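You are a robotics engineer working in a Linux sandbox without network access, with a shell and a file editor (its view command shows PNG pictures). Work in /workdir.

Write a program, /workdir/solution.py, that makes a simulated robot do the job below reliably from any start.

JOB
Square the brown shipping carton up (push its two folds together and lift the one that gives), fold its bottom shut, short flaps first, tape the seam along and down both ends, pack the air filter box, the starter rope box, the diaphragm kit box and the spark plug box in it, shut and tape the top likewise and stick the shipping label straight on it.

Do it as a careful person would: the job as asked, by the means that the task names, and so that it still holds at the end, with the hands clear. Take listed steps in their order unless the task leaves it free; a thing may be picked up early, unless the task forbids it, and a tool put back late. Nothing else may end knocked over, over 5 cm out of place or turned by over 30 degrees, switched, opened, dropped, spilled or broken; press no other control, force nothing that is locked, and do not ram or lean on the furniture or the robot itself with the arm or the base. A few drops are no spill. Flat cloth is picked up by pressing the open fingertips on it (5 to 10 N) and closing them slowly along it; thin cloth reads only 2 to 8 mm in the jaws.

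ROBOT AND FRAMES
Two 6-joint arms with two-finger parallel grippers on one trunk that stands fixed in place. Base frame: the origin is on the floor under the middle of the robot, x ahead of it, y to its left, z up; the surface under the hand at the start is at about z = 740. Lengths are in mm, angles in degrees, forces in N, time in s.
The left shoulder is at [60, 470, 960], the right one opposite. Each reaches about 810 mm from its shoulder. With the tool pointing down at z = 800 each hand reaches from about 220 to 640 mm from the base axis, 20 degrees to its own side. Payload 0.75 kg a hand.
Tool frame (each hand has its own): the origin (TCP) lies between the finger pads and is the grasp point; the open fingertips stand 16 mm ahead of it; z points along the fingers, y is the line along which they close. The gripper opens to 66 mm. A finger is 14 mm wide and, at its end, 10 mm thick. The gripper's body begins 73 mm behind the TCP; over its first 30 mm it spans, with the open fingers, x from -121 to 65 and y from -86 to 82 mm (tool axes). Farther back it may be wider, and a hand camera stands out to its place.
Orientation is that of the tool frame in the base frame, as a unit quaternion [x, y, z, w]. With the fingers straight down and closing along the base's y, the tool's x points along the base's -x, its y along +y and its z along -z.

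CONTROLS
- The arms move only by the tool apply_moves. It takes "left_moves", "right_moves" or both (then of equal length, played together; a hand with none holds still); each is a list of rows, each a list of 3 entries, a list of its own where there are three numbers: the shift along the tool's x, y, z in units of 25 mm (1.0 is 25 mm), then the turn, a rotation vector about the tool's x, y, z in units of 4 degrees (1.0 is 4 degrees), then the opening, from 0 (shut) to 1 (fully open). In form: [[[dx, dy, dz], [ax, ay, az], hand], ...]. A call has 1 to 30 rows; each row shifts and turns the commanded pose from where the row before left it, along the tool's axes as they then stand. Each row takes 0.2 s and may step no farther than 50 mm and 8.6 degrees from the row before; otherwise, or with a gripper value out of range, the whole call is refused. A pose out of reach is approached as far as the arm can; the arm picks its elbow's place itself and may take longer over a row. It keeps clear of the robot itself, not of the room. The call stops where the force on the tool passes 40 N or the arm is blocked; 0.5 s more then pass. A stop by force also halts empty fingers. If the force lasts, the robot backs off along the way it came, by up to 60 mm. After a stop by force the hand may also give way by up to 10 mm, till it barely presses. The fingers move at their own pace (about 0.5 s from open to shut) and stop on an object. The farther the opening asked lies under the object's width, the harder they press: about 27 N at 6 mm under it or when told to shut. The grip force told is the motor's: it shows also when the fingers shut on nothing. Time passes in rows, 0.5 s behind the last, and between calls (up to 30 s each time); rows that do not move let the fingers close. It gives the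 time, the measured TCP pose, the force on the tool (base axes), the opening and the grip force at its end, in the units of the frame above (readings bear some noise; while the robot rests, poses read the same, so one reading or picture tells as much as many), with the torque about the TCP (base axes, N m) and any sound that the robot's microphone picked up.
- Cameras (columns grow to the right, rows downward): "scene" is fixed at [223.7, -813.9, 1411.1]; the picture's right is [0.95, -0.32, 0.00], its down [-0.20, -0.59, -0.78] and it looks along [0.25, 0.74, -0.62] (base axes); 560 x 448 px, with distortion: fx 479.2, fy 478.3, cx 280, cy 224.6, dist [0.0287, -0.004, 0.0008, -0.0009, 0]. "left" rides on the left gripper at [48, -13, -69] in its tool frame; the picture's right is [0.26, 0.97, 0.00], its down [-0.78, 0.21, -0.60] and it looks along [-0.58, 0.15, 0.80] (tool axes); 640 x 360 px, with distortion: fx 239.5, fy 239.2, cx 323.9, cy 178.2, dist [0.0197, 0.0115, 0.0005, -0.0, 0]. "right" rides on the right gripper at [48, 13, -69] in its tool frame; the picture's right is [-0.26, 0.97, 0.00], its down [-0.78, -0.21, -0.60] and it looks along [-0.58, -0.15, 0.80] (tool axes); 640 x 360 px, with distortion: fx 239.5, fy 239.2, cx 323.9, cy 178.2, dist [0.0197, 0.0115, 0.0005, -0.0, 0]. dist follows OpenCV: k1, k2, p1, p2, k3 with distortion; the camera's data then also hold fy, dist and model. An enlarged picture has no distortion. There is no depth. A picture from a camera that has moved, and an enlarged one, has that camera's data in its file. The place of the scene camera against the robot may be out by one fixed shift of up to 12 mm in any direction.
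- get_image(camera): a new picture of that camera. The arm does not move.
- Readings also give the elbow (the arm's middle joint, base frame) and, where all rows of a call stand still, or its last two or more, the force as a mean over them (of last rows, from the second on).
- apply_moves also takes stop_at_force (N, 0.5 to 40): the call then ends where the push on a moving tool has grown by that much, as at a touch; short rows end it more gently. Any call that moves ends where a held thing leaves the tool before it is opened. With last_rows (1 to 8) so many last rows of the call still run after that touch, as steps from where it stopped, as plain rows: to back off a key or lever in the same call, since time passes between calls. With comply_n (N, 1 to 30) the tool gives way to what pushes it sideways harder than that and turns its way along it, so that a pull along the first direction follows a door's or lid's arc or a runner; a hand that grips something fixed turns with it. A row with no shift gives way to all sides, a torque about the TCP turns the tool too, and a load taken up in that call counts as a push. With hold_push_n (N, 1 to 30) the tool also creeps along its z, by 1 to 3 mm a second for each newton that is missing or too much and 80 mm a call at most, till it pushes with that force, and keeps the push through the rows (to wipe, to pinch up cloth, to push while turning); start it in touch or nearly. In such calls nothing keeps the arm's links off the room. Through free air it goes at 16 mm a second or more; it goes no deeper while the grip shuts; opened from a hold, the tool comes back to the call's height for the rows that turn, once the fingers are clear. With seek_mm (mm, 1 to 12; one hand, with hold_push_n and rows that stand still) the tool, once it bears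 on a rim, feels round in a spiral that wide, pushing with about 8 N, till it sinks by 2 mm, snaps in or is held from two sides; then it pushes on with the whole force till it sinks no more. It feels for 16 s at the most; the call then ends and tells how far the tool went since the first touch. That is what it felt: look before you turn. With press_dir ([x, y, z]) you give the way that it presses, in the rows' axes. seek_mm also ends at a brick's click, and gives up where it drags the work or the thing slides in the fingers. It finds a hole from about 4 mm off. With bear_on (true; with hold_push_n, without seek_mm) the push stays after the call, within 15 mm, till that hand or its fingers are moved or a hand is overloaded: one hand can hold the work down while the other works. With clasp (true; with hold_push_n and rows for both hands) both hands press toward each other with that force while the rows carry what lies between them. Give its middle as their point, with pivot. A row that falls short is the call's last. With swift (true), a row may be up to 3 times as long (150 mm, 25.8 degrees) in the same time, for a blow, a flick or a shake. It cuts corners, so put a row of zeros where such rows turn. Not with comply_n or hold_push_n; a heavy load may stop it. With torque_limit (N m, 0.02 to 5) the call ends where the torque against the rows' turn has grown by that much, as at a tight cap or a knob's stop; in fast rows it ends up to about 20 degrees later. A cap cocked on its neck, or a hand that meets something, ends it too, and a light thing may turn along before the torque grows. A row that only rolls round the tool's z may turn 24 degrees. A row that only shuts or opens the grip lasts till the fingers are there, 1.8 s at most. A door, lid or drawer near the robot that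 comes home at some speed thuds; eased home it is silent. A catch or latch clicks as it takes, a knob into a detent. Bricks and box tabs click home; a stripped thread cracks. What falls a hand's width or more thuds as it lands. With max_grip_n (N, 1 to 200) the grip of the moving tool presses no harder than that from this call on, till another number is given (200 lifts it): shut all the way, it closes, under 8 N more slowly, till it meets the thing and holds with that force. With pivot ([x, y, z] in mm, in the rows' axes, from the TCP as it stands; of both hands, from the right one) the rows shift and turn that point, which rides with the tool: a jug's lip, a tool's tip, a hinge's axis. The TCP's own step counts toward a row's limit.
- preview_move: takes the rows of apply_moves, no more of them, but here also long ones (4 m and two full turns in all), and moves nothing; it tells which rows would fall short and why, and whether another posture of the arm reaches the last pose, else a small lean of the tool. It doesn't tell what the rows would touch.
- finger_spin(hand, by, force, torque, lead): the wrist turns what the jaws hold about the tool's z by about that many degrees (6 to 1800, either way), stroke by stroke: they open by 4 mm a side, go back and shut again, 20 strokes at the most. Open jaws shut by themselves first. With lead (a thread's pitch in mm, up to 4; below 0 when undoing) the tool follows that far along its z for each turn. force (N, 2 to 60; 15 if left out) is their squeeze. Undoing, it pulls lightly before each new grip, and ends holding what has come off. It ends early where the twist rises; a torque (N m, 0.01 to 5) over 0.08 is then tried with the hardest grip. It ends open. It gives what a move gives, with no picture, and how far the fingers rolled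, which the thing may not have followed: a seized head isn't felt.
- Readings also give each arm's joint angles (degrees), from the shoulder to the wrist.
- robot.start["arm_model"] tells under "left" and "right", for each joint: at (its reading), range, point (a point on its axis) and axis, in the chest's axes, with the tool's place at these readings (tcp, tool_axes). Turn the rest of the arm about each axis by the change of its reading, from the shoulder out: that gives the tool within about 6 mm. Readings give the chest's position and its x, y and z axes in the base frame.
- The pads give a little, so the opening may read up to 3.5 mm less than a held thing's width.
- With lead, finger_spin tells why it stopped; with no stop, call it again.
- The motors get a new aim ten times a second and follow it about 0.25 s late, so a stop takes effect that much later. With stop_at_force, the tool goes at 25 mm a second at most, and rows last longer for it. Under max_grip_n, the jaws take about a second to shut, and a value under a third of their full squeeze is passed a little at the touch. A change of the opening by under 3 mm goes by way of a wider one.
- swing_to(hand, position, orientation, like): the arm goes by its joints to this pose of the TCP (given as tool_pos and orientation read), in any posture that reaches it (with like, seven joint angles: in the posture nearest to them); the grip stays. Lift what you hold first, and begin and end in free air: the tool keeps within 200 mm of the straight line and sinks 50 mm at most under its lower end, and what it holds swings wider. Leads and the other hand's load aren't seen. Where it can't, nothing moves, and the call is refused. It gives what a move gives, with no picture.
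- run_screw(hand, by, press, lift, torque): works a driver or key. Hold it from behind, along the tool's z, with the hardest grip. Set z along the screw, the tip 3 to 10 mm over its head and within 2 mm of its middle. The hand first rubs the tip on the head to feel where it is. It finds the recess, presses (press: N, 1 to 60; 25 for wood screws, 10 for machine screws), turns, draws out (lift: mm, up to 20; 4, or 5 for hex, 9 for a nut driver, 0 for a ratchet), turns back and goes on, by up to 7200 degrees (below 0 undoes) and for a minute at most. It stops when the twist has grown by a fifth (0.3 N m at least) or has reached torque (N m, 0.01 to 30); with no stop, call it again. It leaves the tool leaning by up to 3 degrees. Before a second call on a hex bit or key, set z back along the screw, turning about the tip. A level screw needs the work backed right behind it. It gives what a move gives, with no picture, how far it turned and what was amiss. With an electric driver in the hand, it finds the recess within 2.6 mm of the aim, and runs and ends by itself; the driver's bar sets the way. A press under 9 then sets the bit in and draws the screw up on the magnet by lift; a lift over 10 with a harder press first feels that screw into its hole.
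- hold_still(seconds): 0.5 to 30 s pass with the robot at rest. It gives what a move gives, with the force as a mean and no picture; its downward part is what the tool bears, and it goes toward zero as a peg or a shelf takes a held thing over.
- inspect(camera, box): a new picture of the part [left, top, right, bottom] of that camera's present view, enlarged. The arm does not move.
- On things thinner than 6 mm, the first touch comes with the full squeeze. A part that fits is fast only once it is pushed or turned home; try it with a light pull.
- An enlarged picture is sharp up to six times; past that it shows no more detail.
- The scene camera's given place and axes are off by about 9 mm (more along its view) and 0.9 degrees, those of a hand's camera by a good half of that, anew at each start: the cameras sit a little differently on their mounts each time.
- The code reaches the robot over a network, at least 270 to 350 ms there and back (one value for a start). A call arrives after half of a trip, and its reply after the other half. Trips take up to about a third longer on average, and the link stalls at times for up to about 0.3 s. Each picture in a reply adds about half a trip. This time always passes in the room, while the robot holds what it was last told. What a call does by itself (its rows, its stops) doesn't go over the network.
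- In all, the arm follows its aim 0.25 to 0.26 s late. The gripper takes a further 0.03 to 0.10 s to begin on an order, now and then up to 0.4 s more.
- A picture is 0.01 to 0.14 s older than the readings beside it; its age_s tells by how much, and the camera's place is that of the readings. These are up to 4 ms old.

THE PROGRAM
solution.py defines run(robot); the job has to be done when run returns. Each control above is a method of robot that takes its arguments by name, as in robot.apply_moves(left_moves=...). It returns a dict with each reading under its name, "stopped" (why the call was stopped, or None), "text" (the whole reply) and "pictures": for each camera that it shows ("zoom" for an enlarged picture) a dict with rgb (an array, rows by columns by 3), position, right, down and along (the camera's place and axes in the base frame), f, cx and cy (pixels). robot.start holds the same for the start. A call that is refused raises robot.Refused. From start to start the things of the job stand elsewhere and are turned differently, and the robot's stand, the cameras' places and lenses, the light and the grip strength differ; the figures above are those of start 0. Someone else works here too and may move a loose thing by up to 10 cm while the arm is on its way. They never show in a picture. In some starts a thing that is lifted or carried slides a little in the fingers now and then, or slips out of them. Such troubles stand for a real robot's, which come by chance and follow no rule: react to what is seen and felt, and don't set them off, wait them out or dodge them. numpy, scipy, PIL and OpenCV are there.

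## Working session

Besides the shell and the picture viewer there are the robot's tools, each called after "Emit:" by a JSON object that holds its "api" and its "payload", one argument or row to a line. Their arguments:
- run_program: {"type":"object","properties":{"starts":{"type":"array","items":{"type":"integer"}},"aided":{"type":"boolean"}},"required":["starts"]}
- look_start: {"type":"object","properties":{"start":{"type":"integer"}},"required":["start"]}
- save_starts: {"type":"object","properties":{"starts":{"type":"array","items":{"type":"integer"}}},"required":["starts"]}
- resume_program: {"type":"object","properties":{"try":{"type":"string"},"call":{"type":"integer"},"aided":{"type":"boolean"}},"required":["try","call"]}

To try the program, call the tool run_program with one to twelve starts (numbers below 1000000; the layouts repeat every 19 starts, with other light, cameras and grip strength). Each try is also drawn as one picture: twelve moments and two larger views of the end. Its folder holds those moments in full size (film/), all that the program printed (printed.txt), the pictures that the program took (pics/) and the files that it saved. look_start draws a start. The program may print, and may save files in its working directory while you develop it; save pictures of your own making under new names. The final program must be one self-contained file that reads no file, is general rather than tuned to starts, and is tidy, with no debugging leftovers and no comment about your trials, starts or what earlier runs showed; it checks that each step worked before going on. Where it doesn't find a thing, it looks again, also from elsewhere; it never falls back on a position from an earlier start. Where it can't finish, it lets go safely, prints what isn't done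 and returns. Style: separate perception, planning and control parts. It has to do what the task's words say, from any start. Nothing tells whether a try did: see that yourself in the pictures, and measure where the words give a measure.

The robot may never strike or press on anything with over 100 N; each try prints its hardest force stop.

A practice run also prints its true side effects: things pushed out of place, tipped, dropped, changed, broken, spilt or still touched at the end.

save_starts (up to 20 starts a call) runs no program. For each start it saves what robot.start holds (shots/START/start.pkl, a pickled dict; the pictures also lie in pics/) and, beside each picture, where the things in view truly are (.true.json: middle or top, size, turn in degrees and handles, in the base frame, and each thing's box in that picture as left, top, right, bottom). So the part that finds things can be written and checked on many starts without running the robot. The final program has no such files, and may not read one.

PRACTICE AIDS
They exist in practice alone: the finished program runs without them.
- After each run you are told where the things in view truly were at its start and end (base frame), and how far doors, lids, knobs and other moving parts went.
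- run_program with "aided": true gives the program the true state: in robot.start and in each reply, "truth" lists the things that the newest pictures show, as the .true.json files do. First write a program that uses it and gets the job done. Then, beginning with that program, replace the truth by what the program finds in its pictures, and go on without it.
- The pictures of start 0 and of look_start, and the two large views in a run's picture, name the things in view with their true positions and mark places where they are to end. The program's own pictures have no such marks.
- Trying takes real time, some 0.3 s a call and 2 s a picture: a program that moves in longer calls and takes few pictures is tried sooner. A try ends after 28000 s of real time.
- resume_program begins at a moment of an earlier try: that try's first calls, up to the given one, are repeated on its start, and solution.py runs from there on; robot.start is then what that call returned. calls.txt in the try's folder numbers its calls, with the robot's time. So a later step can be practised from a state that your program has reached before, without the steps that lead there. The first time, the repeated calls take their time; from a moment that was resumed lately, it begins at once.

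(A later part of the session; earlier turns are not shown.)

Emit:
{"api": "run_program", "payload": {
  "starts": [213,214,215,216,217,218,219,220,221,222]
}}

```text
start 213: the program ran to its end; ended at 2036 s after 803 calls; force stops 0; side effects: none; picture: runs/082_start213/film.png
truly, at the start (base frame, mm): brown shipping carton middle [405.0, -45.0, 742.0], turned -90.0 degrees; air filter box middle [497.0, 237.0, 757.0], turned -8.0 degrees; brown shipping carton inside top [360.0, -45.0, 818.0], turned -90.0 degrees; starter rope box middle [595.0, -95.0, 755.0], turned 134.0 degrees; diaphragm kit box middle [326.0, 189.0, 751.0], turned 74.0 degrees; spark plug box middle [634.0, 227.0, 753.0], turned 100.0 degrees; shipping label middle [605.0, -270.0, 815.0], turned -90.0 degrees; brown shipping carton back wall middle [405.0, -195.0, 751.0], turned to 178.0 degrees (shut 90.0, open 0.0); brown shipping carton back bottom flap middle [316.0, -195.0, 751.0], turned to 0.0 degrees (shut 90.0, open 0.0); brown shipping carton right wall middle [405.0, -230.0, 744.0], turned to 2.0 degrees (shut 90.0, open 0.0); brown shipping carton right bottom flap middle [320.0, -230.0, 744.0], turned to -0.0 degrees (shut 90.0, open 0.0); brown shipping carton back top flap middle [494.0, -195.0, 751.0], turned to 0.0 degrees (shut 90.0, open 0.0); brown shipping carton right top flap middle [490.0, -230.0, 744.0], turned to -0.0 degrees (shut 90.0, open 0.0); brown shipping carton front bottom flap middle [316.0, -45.0, 742.0], turned to 0.0 degrees (shut 90.0, open 0.0); brown shipping carton left wall middle [405.0, -10.0, 748.0], turned to 2.0 degrees (shut 90.0, open 0.0); brown shipping carton left bottom flap middle [320.0, -10.0,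 748.0], turned to 0.0 degrees (shut 90.0, open 0.0)
truly, at the end (base frame, mm): brown shipping carton middle [473.0, 93.0, 792.0], turned -93.0 degrees; shipping label middle [371.0, 93.0, 845.0], turned -3.0 degrees; red tape gun middle [451.0, -444.0, 769.0], turned 11.0 degrees; brown shipping carton left wall middle [401.0, 206.0, 792.0], turned to 87.7 degrees (shut 90.0, open 0.0); brown shipping carton left top flap middle [401.0, 168.0, 839.0], turned to 90.0 degrees (shut 90.0, open 0.0); brown shipping carton back top flap middle [357.0, 94.0, 843.0], turned to 90.3 degrees (shut 90.0, open 0.0); brown shipping carton front top flap middle [434.0, 95.0, 843.0], turned to 90.2 degrees (shut 90.0, open 0.0)
truly, parts that move: brown shipping carton back wall turns from 90 (shut) to 0 (open) degrees: 178 at the start, 45 to 178 on the way, 92.3 at the end; brown shipping carton back bottom flap turns from 90 (shut) to 0 (open) degrees: 0 at the start, -1.5 to 90.3 on the way, 90 at the end; brown shipping carton right wall turns from 90 (shut) to 0 (open) degrees: 2 at the start, 2 to 135 on the way, 87.7 at the end; brown shipping carton right bottom flap turns from 90 (shut) to 0 (open) degrees: -0 at the start, -0 to 96.7 on the way, 89.7 at the end; brown shipping carton back top flap turns from 90 (shut) to 0 (open) degrees: 0 at the start, -40.9 to 90.3 on the way, 90.3 at the end; brown shipping carton right top flap turns from 90 (shut) to 0 (open) degrees: -0 at the start, -0 to 105.4 on the way, 90 at the end; brown shipping carton front bottom flap turns from 90 (shut) to 0 (open) degrees: 0 at the start, -1.5 to 90.7 on the way, 90 at the end; brown shipping carton left wall turns from 90 (shut) to 0 (open) degrees: 2 at the start, 2 to 135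 on the way, 87.7 at the end
Done: the carton is packed, taped and labelled.

start 214: the program ran to its end; ended at 1691 s after 648 calls; force stops 0; side effects: none; picture: runs/082_start214/film.png
truly, at the start (base frame, mm): brown shipping carton middle [456.0, 62.0, 742.0], turned -103.0 degrees; air filter box middle [373.0, 304.0, 757.0], turned -90.0 degrees; brown shipping carton inside top [413.0, 72.0, 818.0], turned -103.0 degrees; starter rope box middle [640.0, 379.0, 755.0], turned 172.0 degrees; diaphragm kit box middle [629.0, 203.0, 751.0], turned 103.0 degrees; spark plug box middle [522.0, 315.0, 753.0], turned -43.0 degrees; shipping label middle [677.0, -168.0, 815.0], turned -98.0 degrees; brown shipping carton back bottom flap middle [336.0, -64.0, 751.0], turned to 0.0 degrees (shut 90.0, open 0.0); brown shipping carton back wall middle [422.0, -84.0, 751.0], turned to 178.0 degrees (shut 90.0, open 0.0); brown shipping carton front bottom flap middle [370.0, 82.0, 742.0], turned to 0.0 degrees (shut 90.0, open 0.0); brown shipping carton back top flap middle [509.0, -104.0, 751.0], turned to 0.0 degrees (shut 90.0, open 0.0); brown shipping carton left bottom flap middle [382.0, 116.0, 748.0], turned to 0.0 degrees (shut 90.0, open 0.0); brown shipping carton left wall middle [464.0, 96.0, 748.0], turned to 2.0 degrees (shut 90.0, open 0.0); brown shipping carton front top flap middle [543.0, 42.0, 742.0], turned to 0.0 degrees (shut 90.0, open 0.0); brown shipping carton left top flap middle [547.0, 77.0, 748.0], turned to 0.0 degrees (shut 90.0, open 0.0); red tape gun middle [498.0, -377.0, 769.0], turned -5.0 degrees
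truly, at the end (base frame, mm): brown shipping carton middle [322.0, 97.0, 792.0], turned 88.0 degrees; shipping label middle [373.0, 94.0, 845.0], turned -3.0 degrees; red tape gun middle [501.0, -377.0, 769.0], turned -5.0 degrees; brown shipping carton right wall middle [403.0, 209.0, 792.0], turned to 87.7 degrees (shut 90.0, open 0.0); brown shipping carton right top flap middle [403.0, 170.0, 839.0], turned to 89.9 degrees (shut 90.0, open 0.0); brown shipping carton front top flap middle [361.0, 95.0, 843.0], turned to 90.2 degrees (shut 90.0, open 0.0); brown shipping carton back top flap middle [438.0, 98.0, 843.0], turned to 90.1 degrees (shut 90.0, open 0.0)
truly, parts that move: brown shipping carton back bottom flap turns from 90 (shut) to 0 (open) degrees: 0 at the start, -1.5 to 90.3 on the way, 90 at the end; brown shipping carton back wall turns from 90 (shut) to 0 (open) degrees: 178 at the start, 45 to 178 on the way, 92.3 at the end; brown shipping carton front bottom flap turns from 90 (shut) to 0 (open) degrees: 0 at the start, -1.5 to 90.4 on the way, 90 at the end; brown shipping carton back top flap turns from 90 (shut) to 0 (open) degrees: 0 at the start, -39 to 90.4 on the way, 90.1 at the end; brown shipping carton left bottom flap turns from 90 (shut) to 0 (open) degrees: 0 at the start, 0 to 101 on the way, 89.7 at the end; brown shipping carton left wall turns from 90 (shut) to 0 (open) degrees: 2 at the start, 2 to 135 on the way, 87.7 at the end; brown shipping carton front top flap turns from 90 (shut) to 0 (open) degrees: 0 at the start, -41 to 90.3 on the way, 90.2 at the end; brown shipping carton left top flap turns from 90 (shut) to 0 (open) degrees: 0 at the start, 0 to 100.6 on the way, 89.9 at the end
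Done: the carton is packed, taped and labelled.

start 215: the program ran to its end; ended at 2451 s after 1017 calls; force stops 0; side effects: none; picture: runs/082_start215/film.png
truly, at the start (base frame, mm): brown shipping carton middle [405.0, -45.0, 742.0], turned -90.0 degrees; air filter box middle [415.0, 241.0, 757.0], turned 110.0 degrees; brown shipping carton inside top [360.0, -45.0, 818.0], turned -90.0 degrees; starter rope box middle [485.0, 111.0, 755.0], turned 97.0 degrees; diaphragm kit box middle [604.0, -34.0, 751.0], turned -61.0 degrees; spark plug box middle [398.0, 123.0, 753.0], turned 84.0 degrees; shipping label middle [605.0, -270.0, 815.0], turned -90.0 degrees; brown shipping carton back wall middle [405.0, -195.0, 751.0], turned to 178.0 degrees (shut 90.0, open 0.0); brown shipping carton back bottom flap middle [316.0, -195.0, 751.0], turned to 0.0 degrees (shut 90.0, open 0.0); brown shipping carton right wall middle [405.0, -230.0, 744.0], turned to 2.0 degrees (shut 90.0, open 0.0); brown shipping carton right bottom flap middle [320.0, -230.0, 744.0], turned to -0.0 degrees (shut 90.0, open 0.0); brown shipping carton back top flap middle [494.0, -195.0, 751.0], turned to 0.0 degrees (shut 90.0, open 0.0); brown shipping carton right top flap middle [490.0, -230.0, 744.0], turned to -0.0 degrees (shut 90.0, open 0.0); brown shipping carton front bottom flap middle [316.0, -45.0, 742.0], turned to 0.0 degrees (shut 90.0, open 0.0); brown shipping carton left wall middle [405.0, -10.0, 748.0], turned to 2.0 degrees (shut 90.0, open 0.0); brown shipping carton left bottom flap middle [320.0, -10.0, 748.0], turned to 0.0 degrees (shut 90.0, open 0.0)
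truly, at the end (base frame, mm): brown shipping carton middle [470.0, 97.0, 792.0], turned -92.0 degrees; shipping label middle [367.0, 96.0, 845.0], turned -2.0 degrees; red tape gun middle [451.0, -447.0, 769.0], turned 10.0 degrees; brown shipping carton left wall middle [397.0, 209.0, 792.0], turned to 87.7 degrees (shut 90.0, open 0.0); brown shipping carton left top flap middle [397.0, 170.0, 839.0], turned to 89.9 degrees (shut 90.0, open 0.0); brown shipping carton back top flap middle [354.0, 95.0, 843.0], turned to 90.2 degrees (shut 90.0, open 0.0); brown shipping carton front top flap middle [432.0, 98.0, 843.0], turned to 90.2 degrees (shut 90.0, open 0.0)
truly, parts that move: brown shipping carton back wall turns from 90 (shut) to 0 (open) degrees: 178 at the start, 45 to 178 on the way, 92.3 at the end; brown shipping carton back bottom flap turns from 90 (shut) to 0 (open) degrees: 0 at the start, -1.5 to 90.3 on the way, 90 at the end; brown shipping carton right wall turns from 90 (shut) to 0 (open) degrees: 2 at the start, 2 to 135 on the way, 87.7 at the end; brown shipping carton right bottom flap turns from 90 (shut) to 0 (open) degrees: -0 at the start, -0 to 95 on the way, 89.7 at the end; brown shipping carton back top flap turns from 90 (shut) to 0 (open) degrees: 0 at the start, -39.7 to 90.3 on the way, 90.2 at the end; brown shipping carton right top flap turns from 90 (shut) to 0 (open) degrees: -0 at the start, -0 to 101.7 on the way, 89.9 at the end; brown shipping carton front bottom flap turns from 90 (shut) to 0 (open) degrees: 0 at the start, -1.5 to 90.5 on the way, 90 at the end; brown shipping carton left wall turns from 90 (shut) to 0 (open) degrees: 2 at the start, 2 to 135 on the way, 87.7 at the end
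Mishap: the carton's fold does not lift.
Mishap: the tape gun has slid in the fingers.
Mishap: the tape gun has slid in the fingers.
Mishap: the tape gun has slid in the fingers.
Mishap: the tape gun has slid in the fingers.
Mishap: the tape gun has slid in the fingers.
Mishap: the tape gun has slid in the fingers.
Mishap: the tape gun has slid in the fingers.
Mishap: the tape gun has slid in the fingers.
Mishap: the tape gun has slid in the fingers.
Done: the carton is packed, taped and labelled.

start 216: the program ran to its end; ended at 1443 s after 618 calls; force stops 1, the hardest at 40 N; side effects: none; picture: runs/082_start216/film.png
truly, at the start (base frame, mm): brown shipping carton middle [342.0, -30.0, 742.0], turned -81.0 degrees; air filter box middle [465.0, 228.0, 757.0], turned -132.0 degrees; brown shipping carton inside top [297.0, -37.0, 818.0], turned -81.0 degrees; starter rope box middle [545.0, -1.0, 755.0], turned -74.0 degrees; diaphragm kit box middle [619.0, 268.0, 751.0], turned -46.0 degrees; spark plug box middle [346.0, 195.0, 753.0], turned -108.0 degrees; shipping label middle [704.0, -245.0, 815.0], turned -88.0 degrees; brown shipping carton back wall middle [364.0, -178.0, 751.0], turned to 178.0 degrees (shut 90.0, open 0.0); brown shipping carton back bottom flap middle [276.0, -191.0, 751.0], turned to 0.0 degrees (shut 90.0, open 0.0); brown shipping carton back top flap middle [452.0, -165.0, 751.0], turned to 0.0 degrees (shut 90.0, open 0.0); brown shipping carton left wall middle [336.0, 5.0, 748.0], turned to 2.0 degrees (shut 90.0, open 0.0); brown shipping carton front bottom flap middle [254.0, -43.0, 742.0], turned to 0.0 degrees (shut 90.0, open 0.0); brown shipping carton left bottom flap middle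 [252.0, -8.0, 748.0], turned to 0.0 degrees (shut 90.0, open 0.0); brown shipping carton front top flap middle [429.0, -17.0, 742.0], turned to 0.0 degrees (shut 90.0, open 0.0); brown shipping carton left top flap middle [420.0, 17.0, 748.0], turned to 0.0 degrees (shut 90.0, open 0.0)
truly, at the end (base frame, mm): brown shipping carton middle [469.0, 99.0, 792.0], turned -92.0 degrees; shipping label middle [363.0, 98.0, 845.0], turned -3.0 degrees; red tape gun middle [537.0, -480.0, 769.0], turned 11.0 degrees; brown shipping carton left wall middle [396.0, 211.0, 792.0], turned to 87.5 degrees (shut 90.0, open 0.0); brown shipping carton left top flap middle [396.0, 173.0, 839.0], turned to 89.9 degrees (shut 90.0, open 0.0); brown shipping carton back top flap middle [353.0, 97.0, 843.0], turned to 90.2 degrees (shut 90.0, open 0.0); brown shipping carton front top flap middle [430.0, 100.0, 843.0], turned to 90.2 degrees (shut 90.0, open 0.0)
truly, parts that move: brown shipping carton back wall turns from 90 (shut) to 0 (open) degrees: 178 at the start, 45 to 178 on the way, 92.5 at the end; brown shipping carton back bottom flap turns from 90 (shut) to 0 (open) degrees: 0 at the start, -1.3 to 90.3 on the way, 90 at the end; brown shipping carton back top flap turns from 90 (shut) to 0 (open) degrees: 0 at the start, -43.2 to 90.3 on the way, 90.2 at the end; brown shipping carton left wall turns from 90 (shut) to 0 (open) degrees: 2 at the start, 2 to 135 on the way, 87.5 at the end; brown shipping carton front bottom flap turns from 90 (shut) to 0 (open) degrees: 0 at the start, -1.5 to 90.4 on the way, 90 at the end; brown shipping carton left bottom flap turns from 90 (shut) to 0 (open) degrees: 0 at the start, 0 to 102.4 on the way, 89.7 at the end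; brown shipping carton front top flap turns from 90 (shut) to 0 (open) degrees: 0 at the start, -38.2 to 90.3 on the way, 90.2 at the end; brown shipping carton left top flap turns from 90 (shut) to 0 (open) degrees: 0 at the start, 0 to 101.2 on the way, 89.9 at the end
Mishap: stopped in row 26 (right hand): the held thing left the tool; the commanded pose is now the measured one.
Mishap: stopped in row 26 (left hand): the force on the tool passed its limit at 40 N (the readings are from after the stop); the commanded pose is now the measured one.
Done: the carton is packed, taped and labelled.

start 217: the program ran to its end; ended at 2011 s after 764 calls; force stops 0; side effects: none; picture: runs/082_start217/film.png
truly, at the start (base frame, mm): brown shipping carton middle [397.0, 66.0, 742.0], turned -101.0 degrees; air filter box middle [406.0, 409.0, 757.0], turned -109.0 degrees; brown shipping carton inside top [353.0, 75.0, 818.0], turned -101.0 degrees; starter rope box middle [542.0, 394.0, 755.0], turned -162.0 degrees; diaphragm kit box middle [489.0, 263.0, 751.0], turned -54.0 degrees; spark plug box middle [591.0, 160.0, 753.0], turned -87.0 degrees; shipping label middle [599.0, -103.0, 815.0], turned -100.0 degrees; brown shipping carton back wall middle [367.0, -81.0, 751.0], turned to 178.0 degrees (shut 90.0, open 0.0); brown shipping carton back bottom flap middle [280.0, -64.0, 751.0], turned to 0.0 degrees (shut 90.0, open 0.0); brown shipping carton back top flap middle [454.0, -99.0, 751.0], turned to 0.0 degrees (shut 90.0, open 0.0); brown shipping carton front bottom flap middle [310.0, 83.0, 742.0], turned to 0.0 degrees (shut 90.0, open 0.0); brown shipping carton left wall middle [404.0, 100.0, 748.0], turned to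 2.0 degrees (shut 90.0, open 0.0); brown shipping carton left bottom flap middle [320.0, 117.0, 748.0], turned to 0.0 degrees (shut 90.0, open 0.0); brown shipping carton front top flap middle [484.0, 48.0, 742.0], turned to 0.0 degrees (shut 90.0, open 0.0); brown shipping carton left top flap middle [487.0, 83.0, 748.0], turned to 0.0 degrees (shut 90.0, open 0.0); red tape gun middle [449.0, -274.0, 769.0], turned -6.0 degrees
truly, at the end (base frame, mm): brown shipping carton middle [340.0, 95.0, 792.0], turned 87.0 degrees; shipping label middle [391.0, 92.0, 845.0], turned -4.0 degrees; red tape gun middle [454.0, -274.0, 769.0], turned -7.0 degrees; brown shipping carton right wall middle [423.0, 205.0, 792.0], turned to 87.5 degrees (shut 90.0, open 0.0); brown shipping carton right top flap middle [422.0, 167.0, 839.0], turned to 89.9 degrees (shut 90.0, open 0.0); brown shipping carton front top flap middle [378.0, 93.0, 843.0], turned to 90.2 degrees (shut 90.0, open 0.0); brown shipping carton back top flap middle [455.0, 95.0, 843.0], turned to 90.1 degrees (shut 90.0, open 0.0)
truly, parts that move: brown shipping carton back wall turns from 90 (shut) to 0 (open) degrees: 178 at the start, 45 to 178 on the way, 92.5 at the end; brown shipping carton back bottom flap turns from 90 (shut) to 0 (open) degrees: 0 at the start, -1.5 to 90.3 on the way, 90 at the end; brown shipping carton back top flap turns from 90 (shut) to 0 (open) degrees: 0 at the start, -39.4 to 90.3 on the way, 90.1 at the end; brown shipping carton front bottom flap turns from 90 (shut) to 0 (open) degrees: 0 at the start, -1.5 to 90.4 on the way, 90 at the end; brown shipping carton left wall turns from 90 (shut) to 0 (open) degrees: 2 at the start, 2 to 135 on the way, 87.5 at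 the end; brown shipping carton left bottom flap turns from 90 (shut) to 0 (open) degrees: 0 at the start, 0 to 99.5 on the way, 89.7 at the end; brown shipping carton front top flap turns from 90 (shut) to 0 (open) degrees: 0 at the start, -39.5 to 90.4 on the way, 90.2 at the end; brown shipping carton left top flap turns from 90 (shut) to 0 (open) degrees: 0 at the start, 0 to 98.1 on the way, 89.9 at the end
Mishap: stopped in row 16 (right hand): the held thing left the tool; the commanded pose is now the measured one.
Mishap: there is no way to stand the tape gun up.
Mishap: there is no way to stand the tape gun up.
Mishap: there is no way to stand the tape gun up.
Mishap: there is no way to stand the tape gun up.
Mishap: there is no way to stand the tape gun up.
Mishap: there is no way to stand the tape gun up.
Mishap: the carton was not found.
Done: the carton is packed, taped and labelled.

start 218: the program ran to its end; ended at 1989 s after 779 calls; force stops 0; side effects: none; picture: runs/082_start218/film.png
truly, at the start (base frame, mm): brown shipping carton middle [443.0, 7.0, 742.0], turned -95.0 degrees; air filter box middle [364.0, 311.0, 757.0], turned 65.0 degrees; brown shipping carton inside top [398.0, 11.0, 818.0], turned -95.0 degrees; starter rope box middle [639.0, -85.0, 755.0], turned 177.0 degrees; diaphragm kit box middle [417.0, 197.0, 751.0], turned 171.0 degrees; spark plug box middle [650.0, 86.0, 753.0], turned -91.0 degrees; shipping label middle [698.0, -257.0, 815.0], turned -82.0 degrees; brown shipping carton left bottom flap middle [361.0, 50.0, 748.0], turned to 0.0 degrees (shut 90.0, open 0.0); brown shipping carton back bottom flap middle [341.0, -134.0, 751.0], turned to 0.0 degrees (shut 90.0, open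 0.0); brown shipping carton right bottom flap middle [341.0, -169.0, 744.0], turned to -0.0 degrees (shut 90.0, open 0.0); brown shipping carton left wall middle [446.0, 42.0, 748.0], turned to 2.0 degrees (shut 90.0, open 0.0); brown shipping carton back wall middle [429.0, -142.0, 751.0], turned to 178.0 degrees (shut 90.0, open 0.0); brown shipping carton front bottom flap middle [354.0, 15.0, 742.0], turned to 0.0 degrees (shut 90.0, open 0.0); brown shipping carton right wall middle [426.0, -177.0, 744.0], turned to 2.0 degrees (shut 90.0, open 0.0); brown shipping carton left top flap middle [530.0, 34.0, 748.0], turned to 0.0 degrees (shut 90.0, open 0.0); brown shipping carton back top flap middle [517.0, -150.0, 751.0], turned to 0.0 degrees (shut 90.0, open 0.0)
truly, at the end (base frame, mm): brown shipping carton middle [472.0, 96.0, 792.0], turned -93.0 degrees; shipping label middle [369.0, 98.0, 845.0], turned -4.0 degrees; red tape gun middle [433.0, -386.0, 769.0], turned 18.0 degrees; brown shipping carton left wall middle [400.0, 209.0, 792.0], turned to 87.6 degrees (shut 90.0, open 0.0); brown shipping carton left top flap middle [400.0, 170.0, 839.0], turned to 89.9 degrees (shut 90.0, open 0.0); brown shipping carton back top flap middle [357.0, 95.0, 843.0], turned to 90.2 degrees (shut 90.0, open 0.0); brown shipping carton front top flap middle [434.0, 98.0, 843.0], turned to 90.2 degrees (shut 90.0, open 0.0)
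truly, parts that move: brown shipping carton left bottom flap turns from 90 (shut) to 0 (open) degrees: 0 at the start, 0 to 105 on the way, 89.7 at the end; brown shipping carton back bottom flap turns from 90 (shut) to 0 (open) degrees: 0 at the start, -1.4 to 90.3 on the way, 90 at the end; brown shipping carton right bottom flap turns from 90 (shut) to 0 (open) degrees: -0 at the start, -0 to 93.7 on the way, 89.7 at the end; brown shipping carton left wall turns from 90 (shut) to 0 (open) degrees: 2 at the start, 2 to 135 on the way, 87.6 at the end; brown shipping carton back wall turns from 90 (shut) to 0 (open) degrees: 178 at the start, 45 to 178 on the way, 92.4 at the end; brown shipping carton front bottom flap turns from 90 (shut) to 0 (open) degrees: 0 at the start, -1.5 to 90.6 on the way, 90 at the end; brown shipping carton right wall turns from 90 (shut) to 0 (open) degrees: 2 at the start, 2 to 135 on the way, 87.6 at the end; brown shipping carton left top flap turns from 90 (shut) to 0 (open) degrees: 0 at the start, 0 to 95.3 on the way, 89.9 at the end
Done: the carton is packed, taped and labelled.

start 219: the program ran to its end; ended at 2129 s after 850 calls; force stops 1, the hardest at 40 N; side effects: none; picture: runs/082_start219/film.png
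truly, at the start (base frame, mm): brown shipping carton middle [339.0, 37.0, 742.0], turned -76.0 degrees; air filter box middle [360.0, 219.0, 757.0], turned 149.0 degrees; brown shipping carton inside top [296.0, 26.0, 818.0], turned -76.0 degrees; starter rope box middle [500.0, 190.0, 755.0], turned -170.0 degrees; diaphragm kit box middle [505.0, 386.0, 751.0], turned -174.0 degrees; spark plug box middle [365.0, 326.0, 753.0], turned -133.0 degrees; shipping label middle [659.0, -174.0, 815.0], turned -88.0 degrees; brown shipping carton back wall middle [375.0, -108.0, 751.0], turned to 178.0 degrees (shut 90.0, open 0.0); brown shipping carton left wall middle [331.0, 71.0, 748.0], turned to 2.0 degrees (shut 90.0, open 0.0); brown shipping carton back bottom flap middle [289.0, -130.0, 751.0], turned to 0.0 degrees (shut 90.0, open 0.0); brown shipping carton front bottom flap middle [253.0, 15.0, 742.0], turned to 0.0 degrees (shut 90.0, open 0.0); brown shipping carton back top flap middle [462.0, -87.0, 751.0], turned to 0.0 degrees (shut 90.0, open 0.0); brown shipping carton left bottom flap middle [248.0, 50.0, 748.0], turned to 0.0 degrees (shut 90.0, open 0.0); brown shipping carton front top flap middle [425.0, 58.0, 742.0], turned to 0.0 degrees (shut 90.0, open 0.0); brown shipping carton left top flap middle [413.0, 92.0, 748.0], turned to 0.0 degrees (shut 90.0, open 0.0); label feeder middle [685.0, -173.0, 777.0], turned -88.0 degrees
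truly, at the end (base frame, mm): brown shipping carton middle [486.0, 89.0, 792.0], turned -94.0 degrees; shipping label middle [384.0, 98.0, 845.0], turned -5.0 degrees; red tape gun middle [539.0, -361.0, 769.0], turned -3.0 degrees; brown shipping carton left wall middle [417.0, 203.0, 792.0], turned to 87.4 degrees (shut 90.0, open 0.0); brown shipping carton left top flap middle [416.0, 165.0, 839.0], turned to 89.9 degrees (shut 90.0, open 0.0); brown shipping carton back top flap middle [370.0, 91.0, 843.0], turned to 90.2 degrees (shut 90.0, open 0.0); brown shipping carton front top flap middle [448.0, 92.0, 843.0], turned to 90.2 degrees (shut 90.0, open 0.0)
truly, parts that move: brown shipping carton back wall turns from 90 (shut) to 0 (open) degrees: 178 at the start, 45 to 178 on the way, 92.6 at the end; brown shipping carton left wall turns from 90 (shut) to 0 (open) degrees: 2 at the start, 2 to 135 on the way, 87.4 at the end; brown shipping carton back bottom flap turns from 90 (shut) to 0 (open) degrees: 0 at the start, -1.5 to 90.3 on the way, 90 at the end; brown shipping carton front bottom flap turns from 90 (shut) to 0 (open) degrees: 0 at the start, -1.5 to 90.6 on the way, 90 at the end; brown shipping carton back top flap turns from 90 (shut) to 0 (open) degrees: 0 at the start, -40.3 to 90.3 on the way, 90.2 at the end; brown shipping carton left bottom flap turns from 90 (shut) to 0 (open) degrees: 0 at the start, 0 to 106.1 on the way, 89.7 at the end; brown shipping carton front top flap turns from 90 (shut) to 0 (open) degrees: 0 at the start, -43.3 to 90.5 on the way, 90.2 at the end; brown shipping carton left top flap turns from 90 (shut) to 0 (open) degrees: 0 at the start, 0 to 97.2 on the way, 89.9 at the end
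Mishap: stopped in row 3 (right hand): the force on the tool passed its limit at 40 N (the readings are from after the stop); the commanded pose is now the measured one.
Mishap: the starter rope box was missed.
Mishap: stopped in row 14 (right hand): the held thing left the tool; the commanded pose is now the measured one.
Done: the carton is packed, taped and labelled.

start 220: the program ran to its end; ended at 3608 s after 1529 calls; force stops 1, the hardest at 40 N; side effects: none; picture: runs/082_start220/film.png
truly, at the start (base frame, mm): brown shipping carton middle [455.0, 105.0, 742.0], turned -90.0 degrees; air filter box middle [335.0, 287.0, 757.0], turned -143.0 degrees; brown shipping carton inside top [410.0, 105.0, 818.0], turned -90.0 degrees; starter rope box middle [623.0, 320.0, 755.0], turned -5.0 degrees; diaphragm kit box middle [668.0, 229.0, 751.0], turned 139.0 degrees; spark plug box middle [524.0, 281.0, 753.0], turned 153.0 degrees; shipping label middle [655.0, -120.0, 815.0], turned -90.0 degrees; brown shipping carton back bottom flap middle [366.0, -45.0, 751.0], turned to 0.0 degrees (shut 90.0, open 0.0); brown shipping carton right bottom flap middle [370.0, -80.0, 744.0], turned to -0.0 degrees (shut 90.0, open 0.0); brown shipping carton left wall middle [455.0, 140.0, 748.0], turned to 2.0 degrees (shut 90.0, open 0.0); brown shipping carton left bottom flap middle [370.0, 140.0, 748.0], turned to 0.0 degrees (shut 90.0, open 0.0); brown shipping carton left top flap middle [540.0, 140.0, 748.0], turned to 0.0 degrees (shut 90.0, open 0.0); brown shipping carton back wall middle [455.0, -45.0, 751.0], turned to 178.0 degrees (shut 90.0, open 0.0); brown shipping carton right wall middle [455.0, -80.0, 744.0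], turned to 2.0 degrees (shut 90.0, open 0.0); brown shipping carton front bottom flap middle [366.0, 105.0, 742.0], turned to 0.0 degrees (shut 90.0, open 0.0); brown shipping carton front top flap middle [544.0, 105.0, 742.0], turned to 0.0 degrees (shut 90.0, open 0.0)
truly, at the end (base frame, mm): brown shipping carton middle [493.0, 17.0, 792.0], turned -64.0 degrees; shipping label middle [655.0, -120.0, 815.0], turned -90.0 degrees
truly, parts that move: brown shipping carton back bottom flap turns from 90 (shut) to 0 (open) degrees: 0 at the start, -1.5 to 90.3 on the way, 90 at the end; brown shipping carton right bottom flap turns from 90 (shut) to 0 (open) degrees: -0 at the start, -0 to 97 on the way, 89.7 at the end; brown shipping carton left wall turns from 90 (shut) to 0 (open) degrees: 2 at the start, 2 to 135 on the way, 87.4 at the end; brown shipping carton left bottom flap turns from 90 (shut) to 0 (open) degrees: 0 at the start, 0 to 101.7 on the way, 89.7 at the end; brown shipping carton left top flap turns from 90 (shut) to 0 (open) degrees: 0 at the start, 0 to 96.6 on the way, 90 at the end; brown shipping carton back wall turns from 90 (shut) to 0 (open) degrees: 178 at the start, 45 to 178 on the way, 92.6 at the end; brown shipping carton right wall turns from 90 (shut) to 0 (open) degrees: 2 at the start, 2 to 135 on the way, 87.4 at the end; brown shipping carton front bottom flap turns from 90 (shut) to 0 (open) degrees: 0 at the start, -1.5 to 90.5 on the way, 90 at the end
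rs.
Mishap: the tape gun has slid in the fingers.
Mishap: the tape gun has slid in the fingers.
Mishap: the tape gun has slid in the fingers.
Mishap: the tape gun has slid in the fingers.
Mishap: the tape gun has slid in the fingers.
Mishap: the tape gun has slid in the fingers.
Mishap: stopped in row 26 (right hand): the held thing left the tool; the commanded pose is now the measured one.
Mishap: there is no way to grip the fallen tape gun.
Mishap: there is no way to grip the fallen tape gun.
Mishap: there is no way to grip the fallen tape gun.
Mishap: there is no way to grip the fallen tape gun.
Mishap: there is no way to grip the fallen tape gun.
Mishap: there is no way to grip the fallen tape gun.
Mishap: stopped in row 17 (right hand): the force on the tool passed its limit at 40 N (the readings are from after the stop); the commanded pose is now the measured one.
Mishap: there is no way to grip the fallen tape gun.
Mishap: there is no way to grip the fallen tape gun.
Mishap: there is no way to grip the fallen tape gun.
Mishap: there is no way to grip the fallen tape gun.
Mishap: there is no way to grip the fallen tape gun.
Mishap: there is no way to grip the fallen tape gun.
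Mishap: there is no way to grip the fallen tape gun.
Mishap: there is no way to grip the fallen tape gun.
Mishap: there is no way to grip the fallen tape gun.
Mishap: there is no way to grip the fallen tape gun.
Mishap: there is no way to grip the fallen tape gun.
Mishap: there is no way to grip the fallen tape gun.
Mishap: there is no way to grip the fallen tape gun.
Mishap: there is no way to grip the fallen tape gun.
Mishap: there is no way to grip the fallen tape gun.
Mishap: there is no way to grip the fallen tape gun.
Mishap: there is no way to grip the fallen tape gun.
Mishap: there is no way to grip the fallen tape gun.
Mishap: there is no way to grip the fallen tape gun.
Mishap: there is no way to grip the fallen tape gun.
Mishap: there is no way to grip the fallen tape gun.
Mishap: there is no way to grip the fallen tape gun.
Mishap: there is no way to grip the fallen tape gun.
Mishap: there is no way to grip the fallen tape gun.
Mishap: there is no way to grip the fallen tape gun.
Mishap: there is no way to grip the fallen tape gun.
Mishap: there is no way to grip the fallen tape gun.
Mishap: there is no way to grip the fallen tape gun.
Not done (there is no way to grip the fallen tape gun): shutting and taping the top; sticking the label on; getting the hands clear.

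start 221: the program ran to its end; ended at 1375 s after 562 calls; force stops 0; side effects: none; picture: runs/082_start221/film.png
truly, at the start (base frame, mm): brown shipping carton middle [433.0, 41.0, 742.0], turned -74.0 degrees; air filter box middle [440.0, 348.0, 757.0], turned -24.0 degrees; brown shipping carton inside top [390.0, 29.0, 818.0], turned -74.0 degrees; starter rope box middle [327.0, 259.0, 755.0], turned -180.0 degrees; diaphragm kit box middle [585.0, 293.0, 751.0], turned 22.0 degrees; spark plug box middle [628.0, 107.0, 753.0], turned -39.0 degrees; shipping label middle [652.0, -165.0, 815.0], turned -97.0 degrees; brown shipping carton back bottom flap middle [388.0, -127.0, 751.0], turned to 0.0 degrees (shut 90.0, open 0.0); brown shipping carton front bottom flap middle [348.0, 17.0, 742.0], turned to 0.0 degrees (shut 90.0, open 0.0); brown shipping carton back wall middle [473.0, -103.0, 751.0], turned to 178.0 degrees (shut 90.0, open 0.0); brown shipping carton left bottom flap middle [342.0, 52.0, 748.0], turned to 0.0 degrees (shut 90.0, open 0.0); brown shipping carton left top flap middle [506.0, 98.0, 748.0], turned to 0.0 degrees (shut 90.0, open 0.0); brown shipping carton left wall middle [424.0, 75.0, 748.0], turned to 2.0 degrees (shut 90.0, open 0.0); brown shipping carton front top flap middle [519.0, 65.0, 742.0], turned to 0.0 degrees (shut 90.0, open 0.0); brown shipping carton back top flap middle [559.0, -80.0, 751.0], turned to 0.0 degrees (shut 90.0, open 0.0); red tape gun middle [492.0, -348.0, 769.0], turned -5.0 degrees
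truly, at the end (base frame, mm): brown shipping carton middle [477.0, 96.0, 792.0], turned -92.0 degrees; shipping label middle [372.0, 98.0, 845.0], turned -3.0 degrees; red tape gun middle [497.0, -349.0, 769.0], turned -5.0 degrees; brown shipping carton left wall middle [405.0, 208.0, 792.0], turned to 87.6 degrees (shut 90.0, open 0.0); brown shipping carton left top flap middle [405.0, 170.0, 839.0], turned to 89.8 degrees (shut 90.0, open 0.0); brown shipping carton back top flap middle [361.0, 95.0, 843.0], turned to 90.1 degrees (shut 90.0, open 0.0); brown shipping carton front top flap middle [439.0, 98.0, 843.0], turned to 90.1 degrees (shut 90.0, open 0.0)
truly, parts that move: brown shipping carton back bottom flap turns from 90 (shut) to 0 (open) degrees: 0 at the start, -1.5 to 90.3 on the way, 90 at the end; brown shipping carton front bottom flap turns from 90 (shut) to 0 (open) degrees: 0 at the start, -1.5 to 90.5 on the way, 90 at the end; brown shipping carton back wall turns from 90 (shut) to 0 (open) degrees: 178 at the start, 45 to 178 on the way, 92.4 at the end; brown shipping carton left bottom flap turns from 90 (shut) to 0 (open) degrees: 0 at the start, 0 to 103.4 on the way, 89.7 at the end; brown shipping carton left top flap turns from 90 (shut) to 0 (open) degrees: 0 at the start, 0 to 102.2 on the way, 89.8 at the end; brown shipping carton left wall turns from 90 (shut) to 0 (open) degrees: 2 at the start, 2 to 135 on the way, 87.6 at the end; brown shipping carton front top flap turns from 90 (shut) to 0 (open) degrees: 0 at the start, -37.3 to 90.3 on the way, 90.1 at the end; brown shipping carton back top flap turns from 90 (shut) to 0 (open) degrees: 0 at the start, -40.2 to 90.4 on the way, 90.1 at the end
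Mishap: the spark plug box was missed.
Mishap: the tape gun has slid in the fingers.
Done: the carton is packed, taped and labelled.

start 222: the program ran to its end; ended at 2218 s after 911 calls; force stops 0; side effects: none; picture: runs/082_start222/film.png
truly, at the start (base frame, mm): brown shipping carton middle [455.0, 55.0, 742.0], turned -90.0 degrees; air filter box middle [340.0, 256.0, 757.0], turned -120.0 degrees; brown shipping carton inside top [410.0, 55.0, 818.0], turned -90.0 degrees; starter rope box middle [633.0, 324.0, 755.0], turned -93.0 degrees; diaphragm kit box middle [670.0, 168.0, 751.0], turned -117.0 degrees; spark plug box middle [460.0, 255.0, 753.0], turned -94.0 degrees; shipping label middle [655.0, -170.0, 815.0], turned -90.0 degrees; brown shipping carton back bottom flap middle [366.0, -95.0, 751.0], turned to 0.0 degrees (shut 90.0, open 0.0); brown shipping carton left bottom flap middle [370.0, 90.0, 748.0], turned to 0.0 degrees (shut 90.0, open 0.0); brown shipping carton left wall middle [455.0, 90.0, 748.0], turned to 2.0 degrees (shut 90.0, open 0.0); brown shipping carton back wall middle [455.0, -95.0, 751.0], turned to 178.0 degrees (shut 90.0, open 0.0); brown shipping carton front bottom flap middle [366.0, 55.0, 742.0], turned to 0.0 degrees (shut 90.0, open 0.0); brown shipping carton left top flap middle [540.0, 90.0, 748.0], turned to 0.0 degrees (shut 90.0, open 0.0); brown shipping carton back top flap middle [544.0, -95.0, 751.0], turned to 0.0 degrees (shut 90.0, open 0.0); brown shipping carton front top flap middle [544.0, 55.0, 742.0], turned to 0.0 degrees (shut 90.0, open 0.0); red tape gun middle [499.0, -346.0, 769.0], turned 10.0 degrees
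truly, at the end (base frame, mm): brown shipping carton middle [469.0, 93.0, 792.0], turned -93.0 degrees; shipping label middle [362.0, 97.0, 845.0], turned -4.0 degrees; red tape gun middle [504.0, -345.0, 769.0], turned 10.0 degrees; brown shipping carton left wall middle [398.0, 205.0, 792.0], turned to 87.4 degrees (shut 90.0, open 0.0); brown shipping carton left top flap middle [397.0, 167.0, 839.0], turned to 89.9 degrees (shut 90.0, open 0.0); brown shipping carton back top flap middle [353.0, 92.0, 843.0], turned to 90.2 degrees (shut 90.0, open 0.0); brown shipping carton front top flap middle [431.0, 95.0, 843.0], turned to 90.2 degrees (shut 90.0, open 0.0)
truly, parts that move: brown shipping carton back bottom flap turns from 90 (shut) to 0 (open) degrees: 0 at the start, -1.5 to 90.3 on the way, 90 at the end; brown shipping carton left bottom flap turns from 90 (shut) to 0 (open) degrees: 0 at the start, 0 to 99.4 on the way, 89.7 at the end; brown shipping carton left wall turns from 90 (shut) to 0 (open) degrees: 2 at the start, 2 to 135 on the way, 87.4 at the end; brown shipping carton back wall turns from 90 (shut) to 0 (open) degrees: 178 at the start, 45 to 178 on the way, 92.6 at the end; brown shipping carton front bottom flap turns from 90 (shut) to 0 (open) degrees: 0 at the start, -1.5 to 90.4 on the way, 90 at the end; brown shipping carton left top flap turns from 90 (shut) to 0 (open) degrees: 0 at the start, 0 to 96.9 on the way, 89.9 at the end; brown shipping carton back top flap turns from 90 (shut) to 0 (open) degrees: 0 at the start, -40.8 to 90.3 on the way, 90.2 at the end; brown shipping carton front top flap turns from 90 (shut) to 0 (open) degrees: 0 at the start, -41.9 to 90.4 on the way, 90.2 at the end
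Mishap: stopped in row 1 (left hand): the held thing left the tool; the commanded pose is now the measured one.
Mishap: the tape does not take on the wall.
Mishap: the tape gun has slid in the fingers.
Mishap: stopped in row 13 (left hand): the held thing left the tool; the commanded pose is now the measured one.
Mishap: there is no way to get at the air filter box.
Done: the carton is packed, taped and labelled.
```

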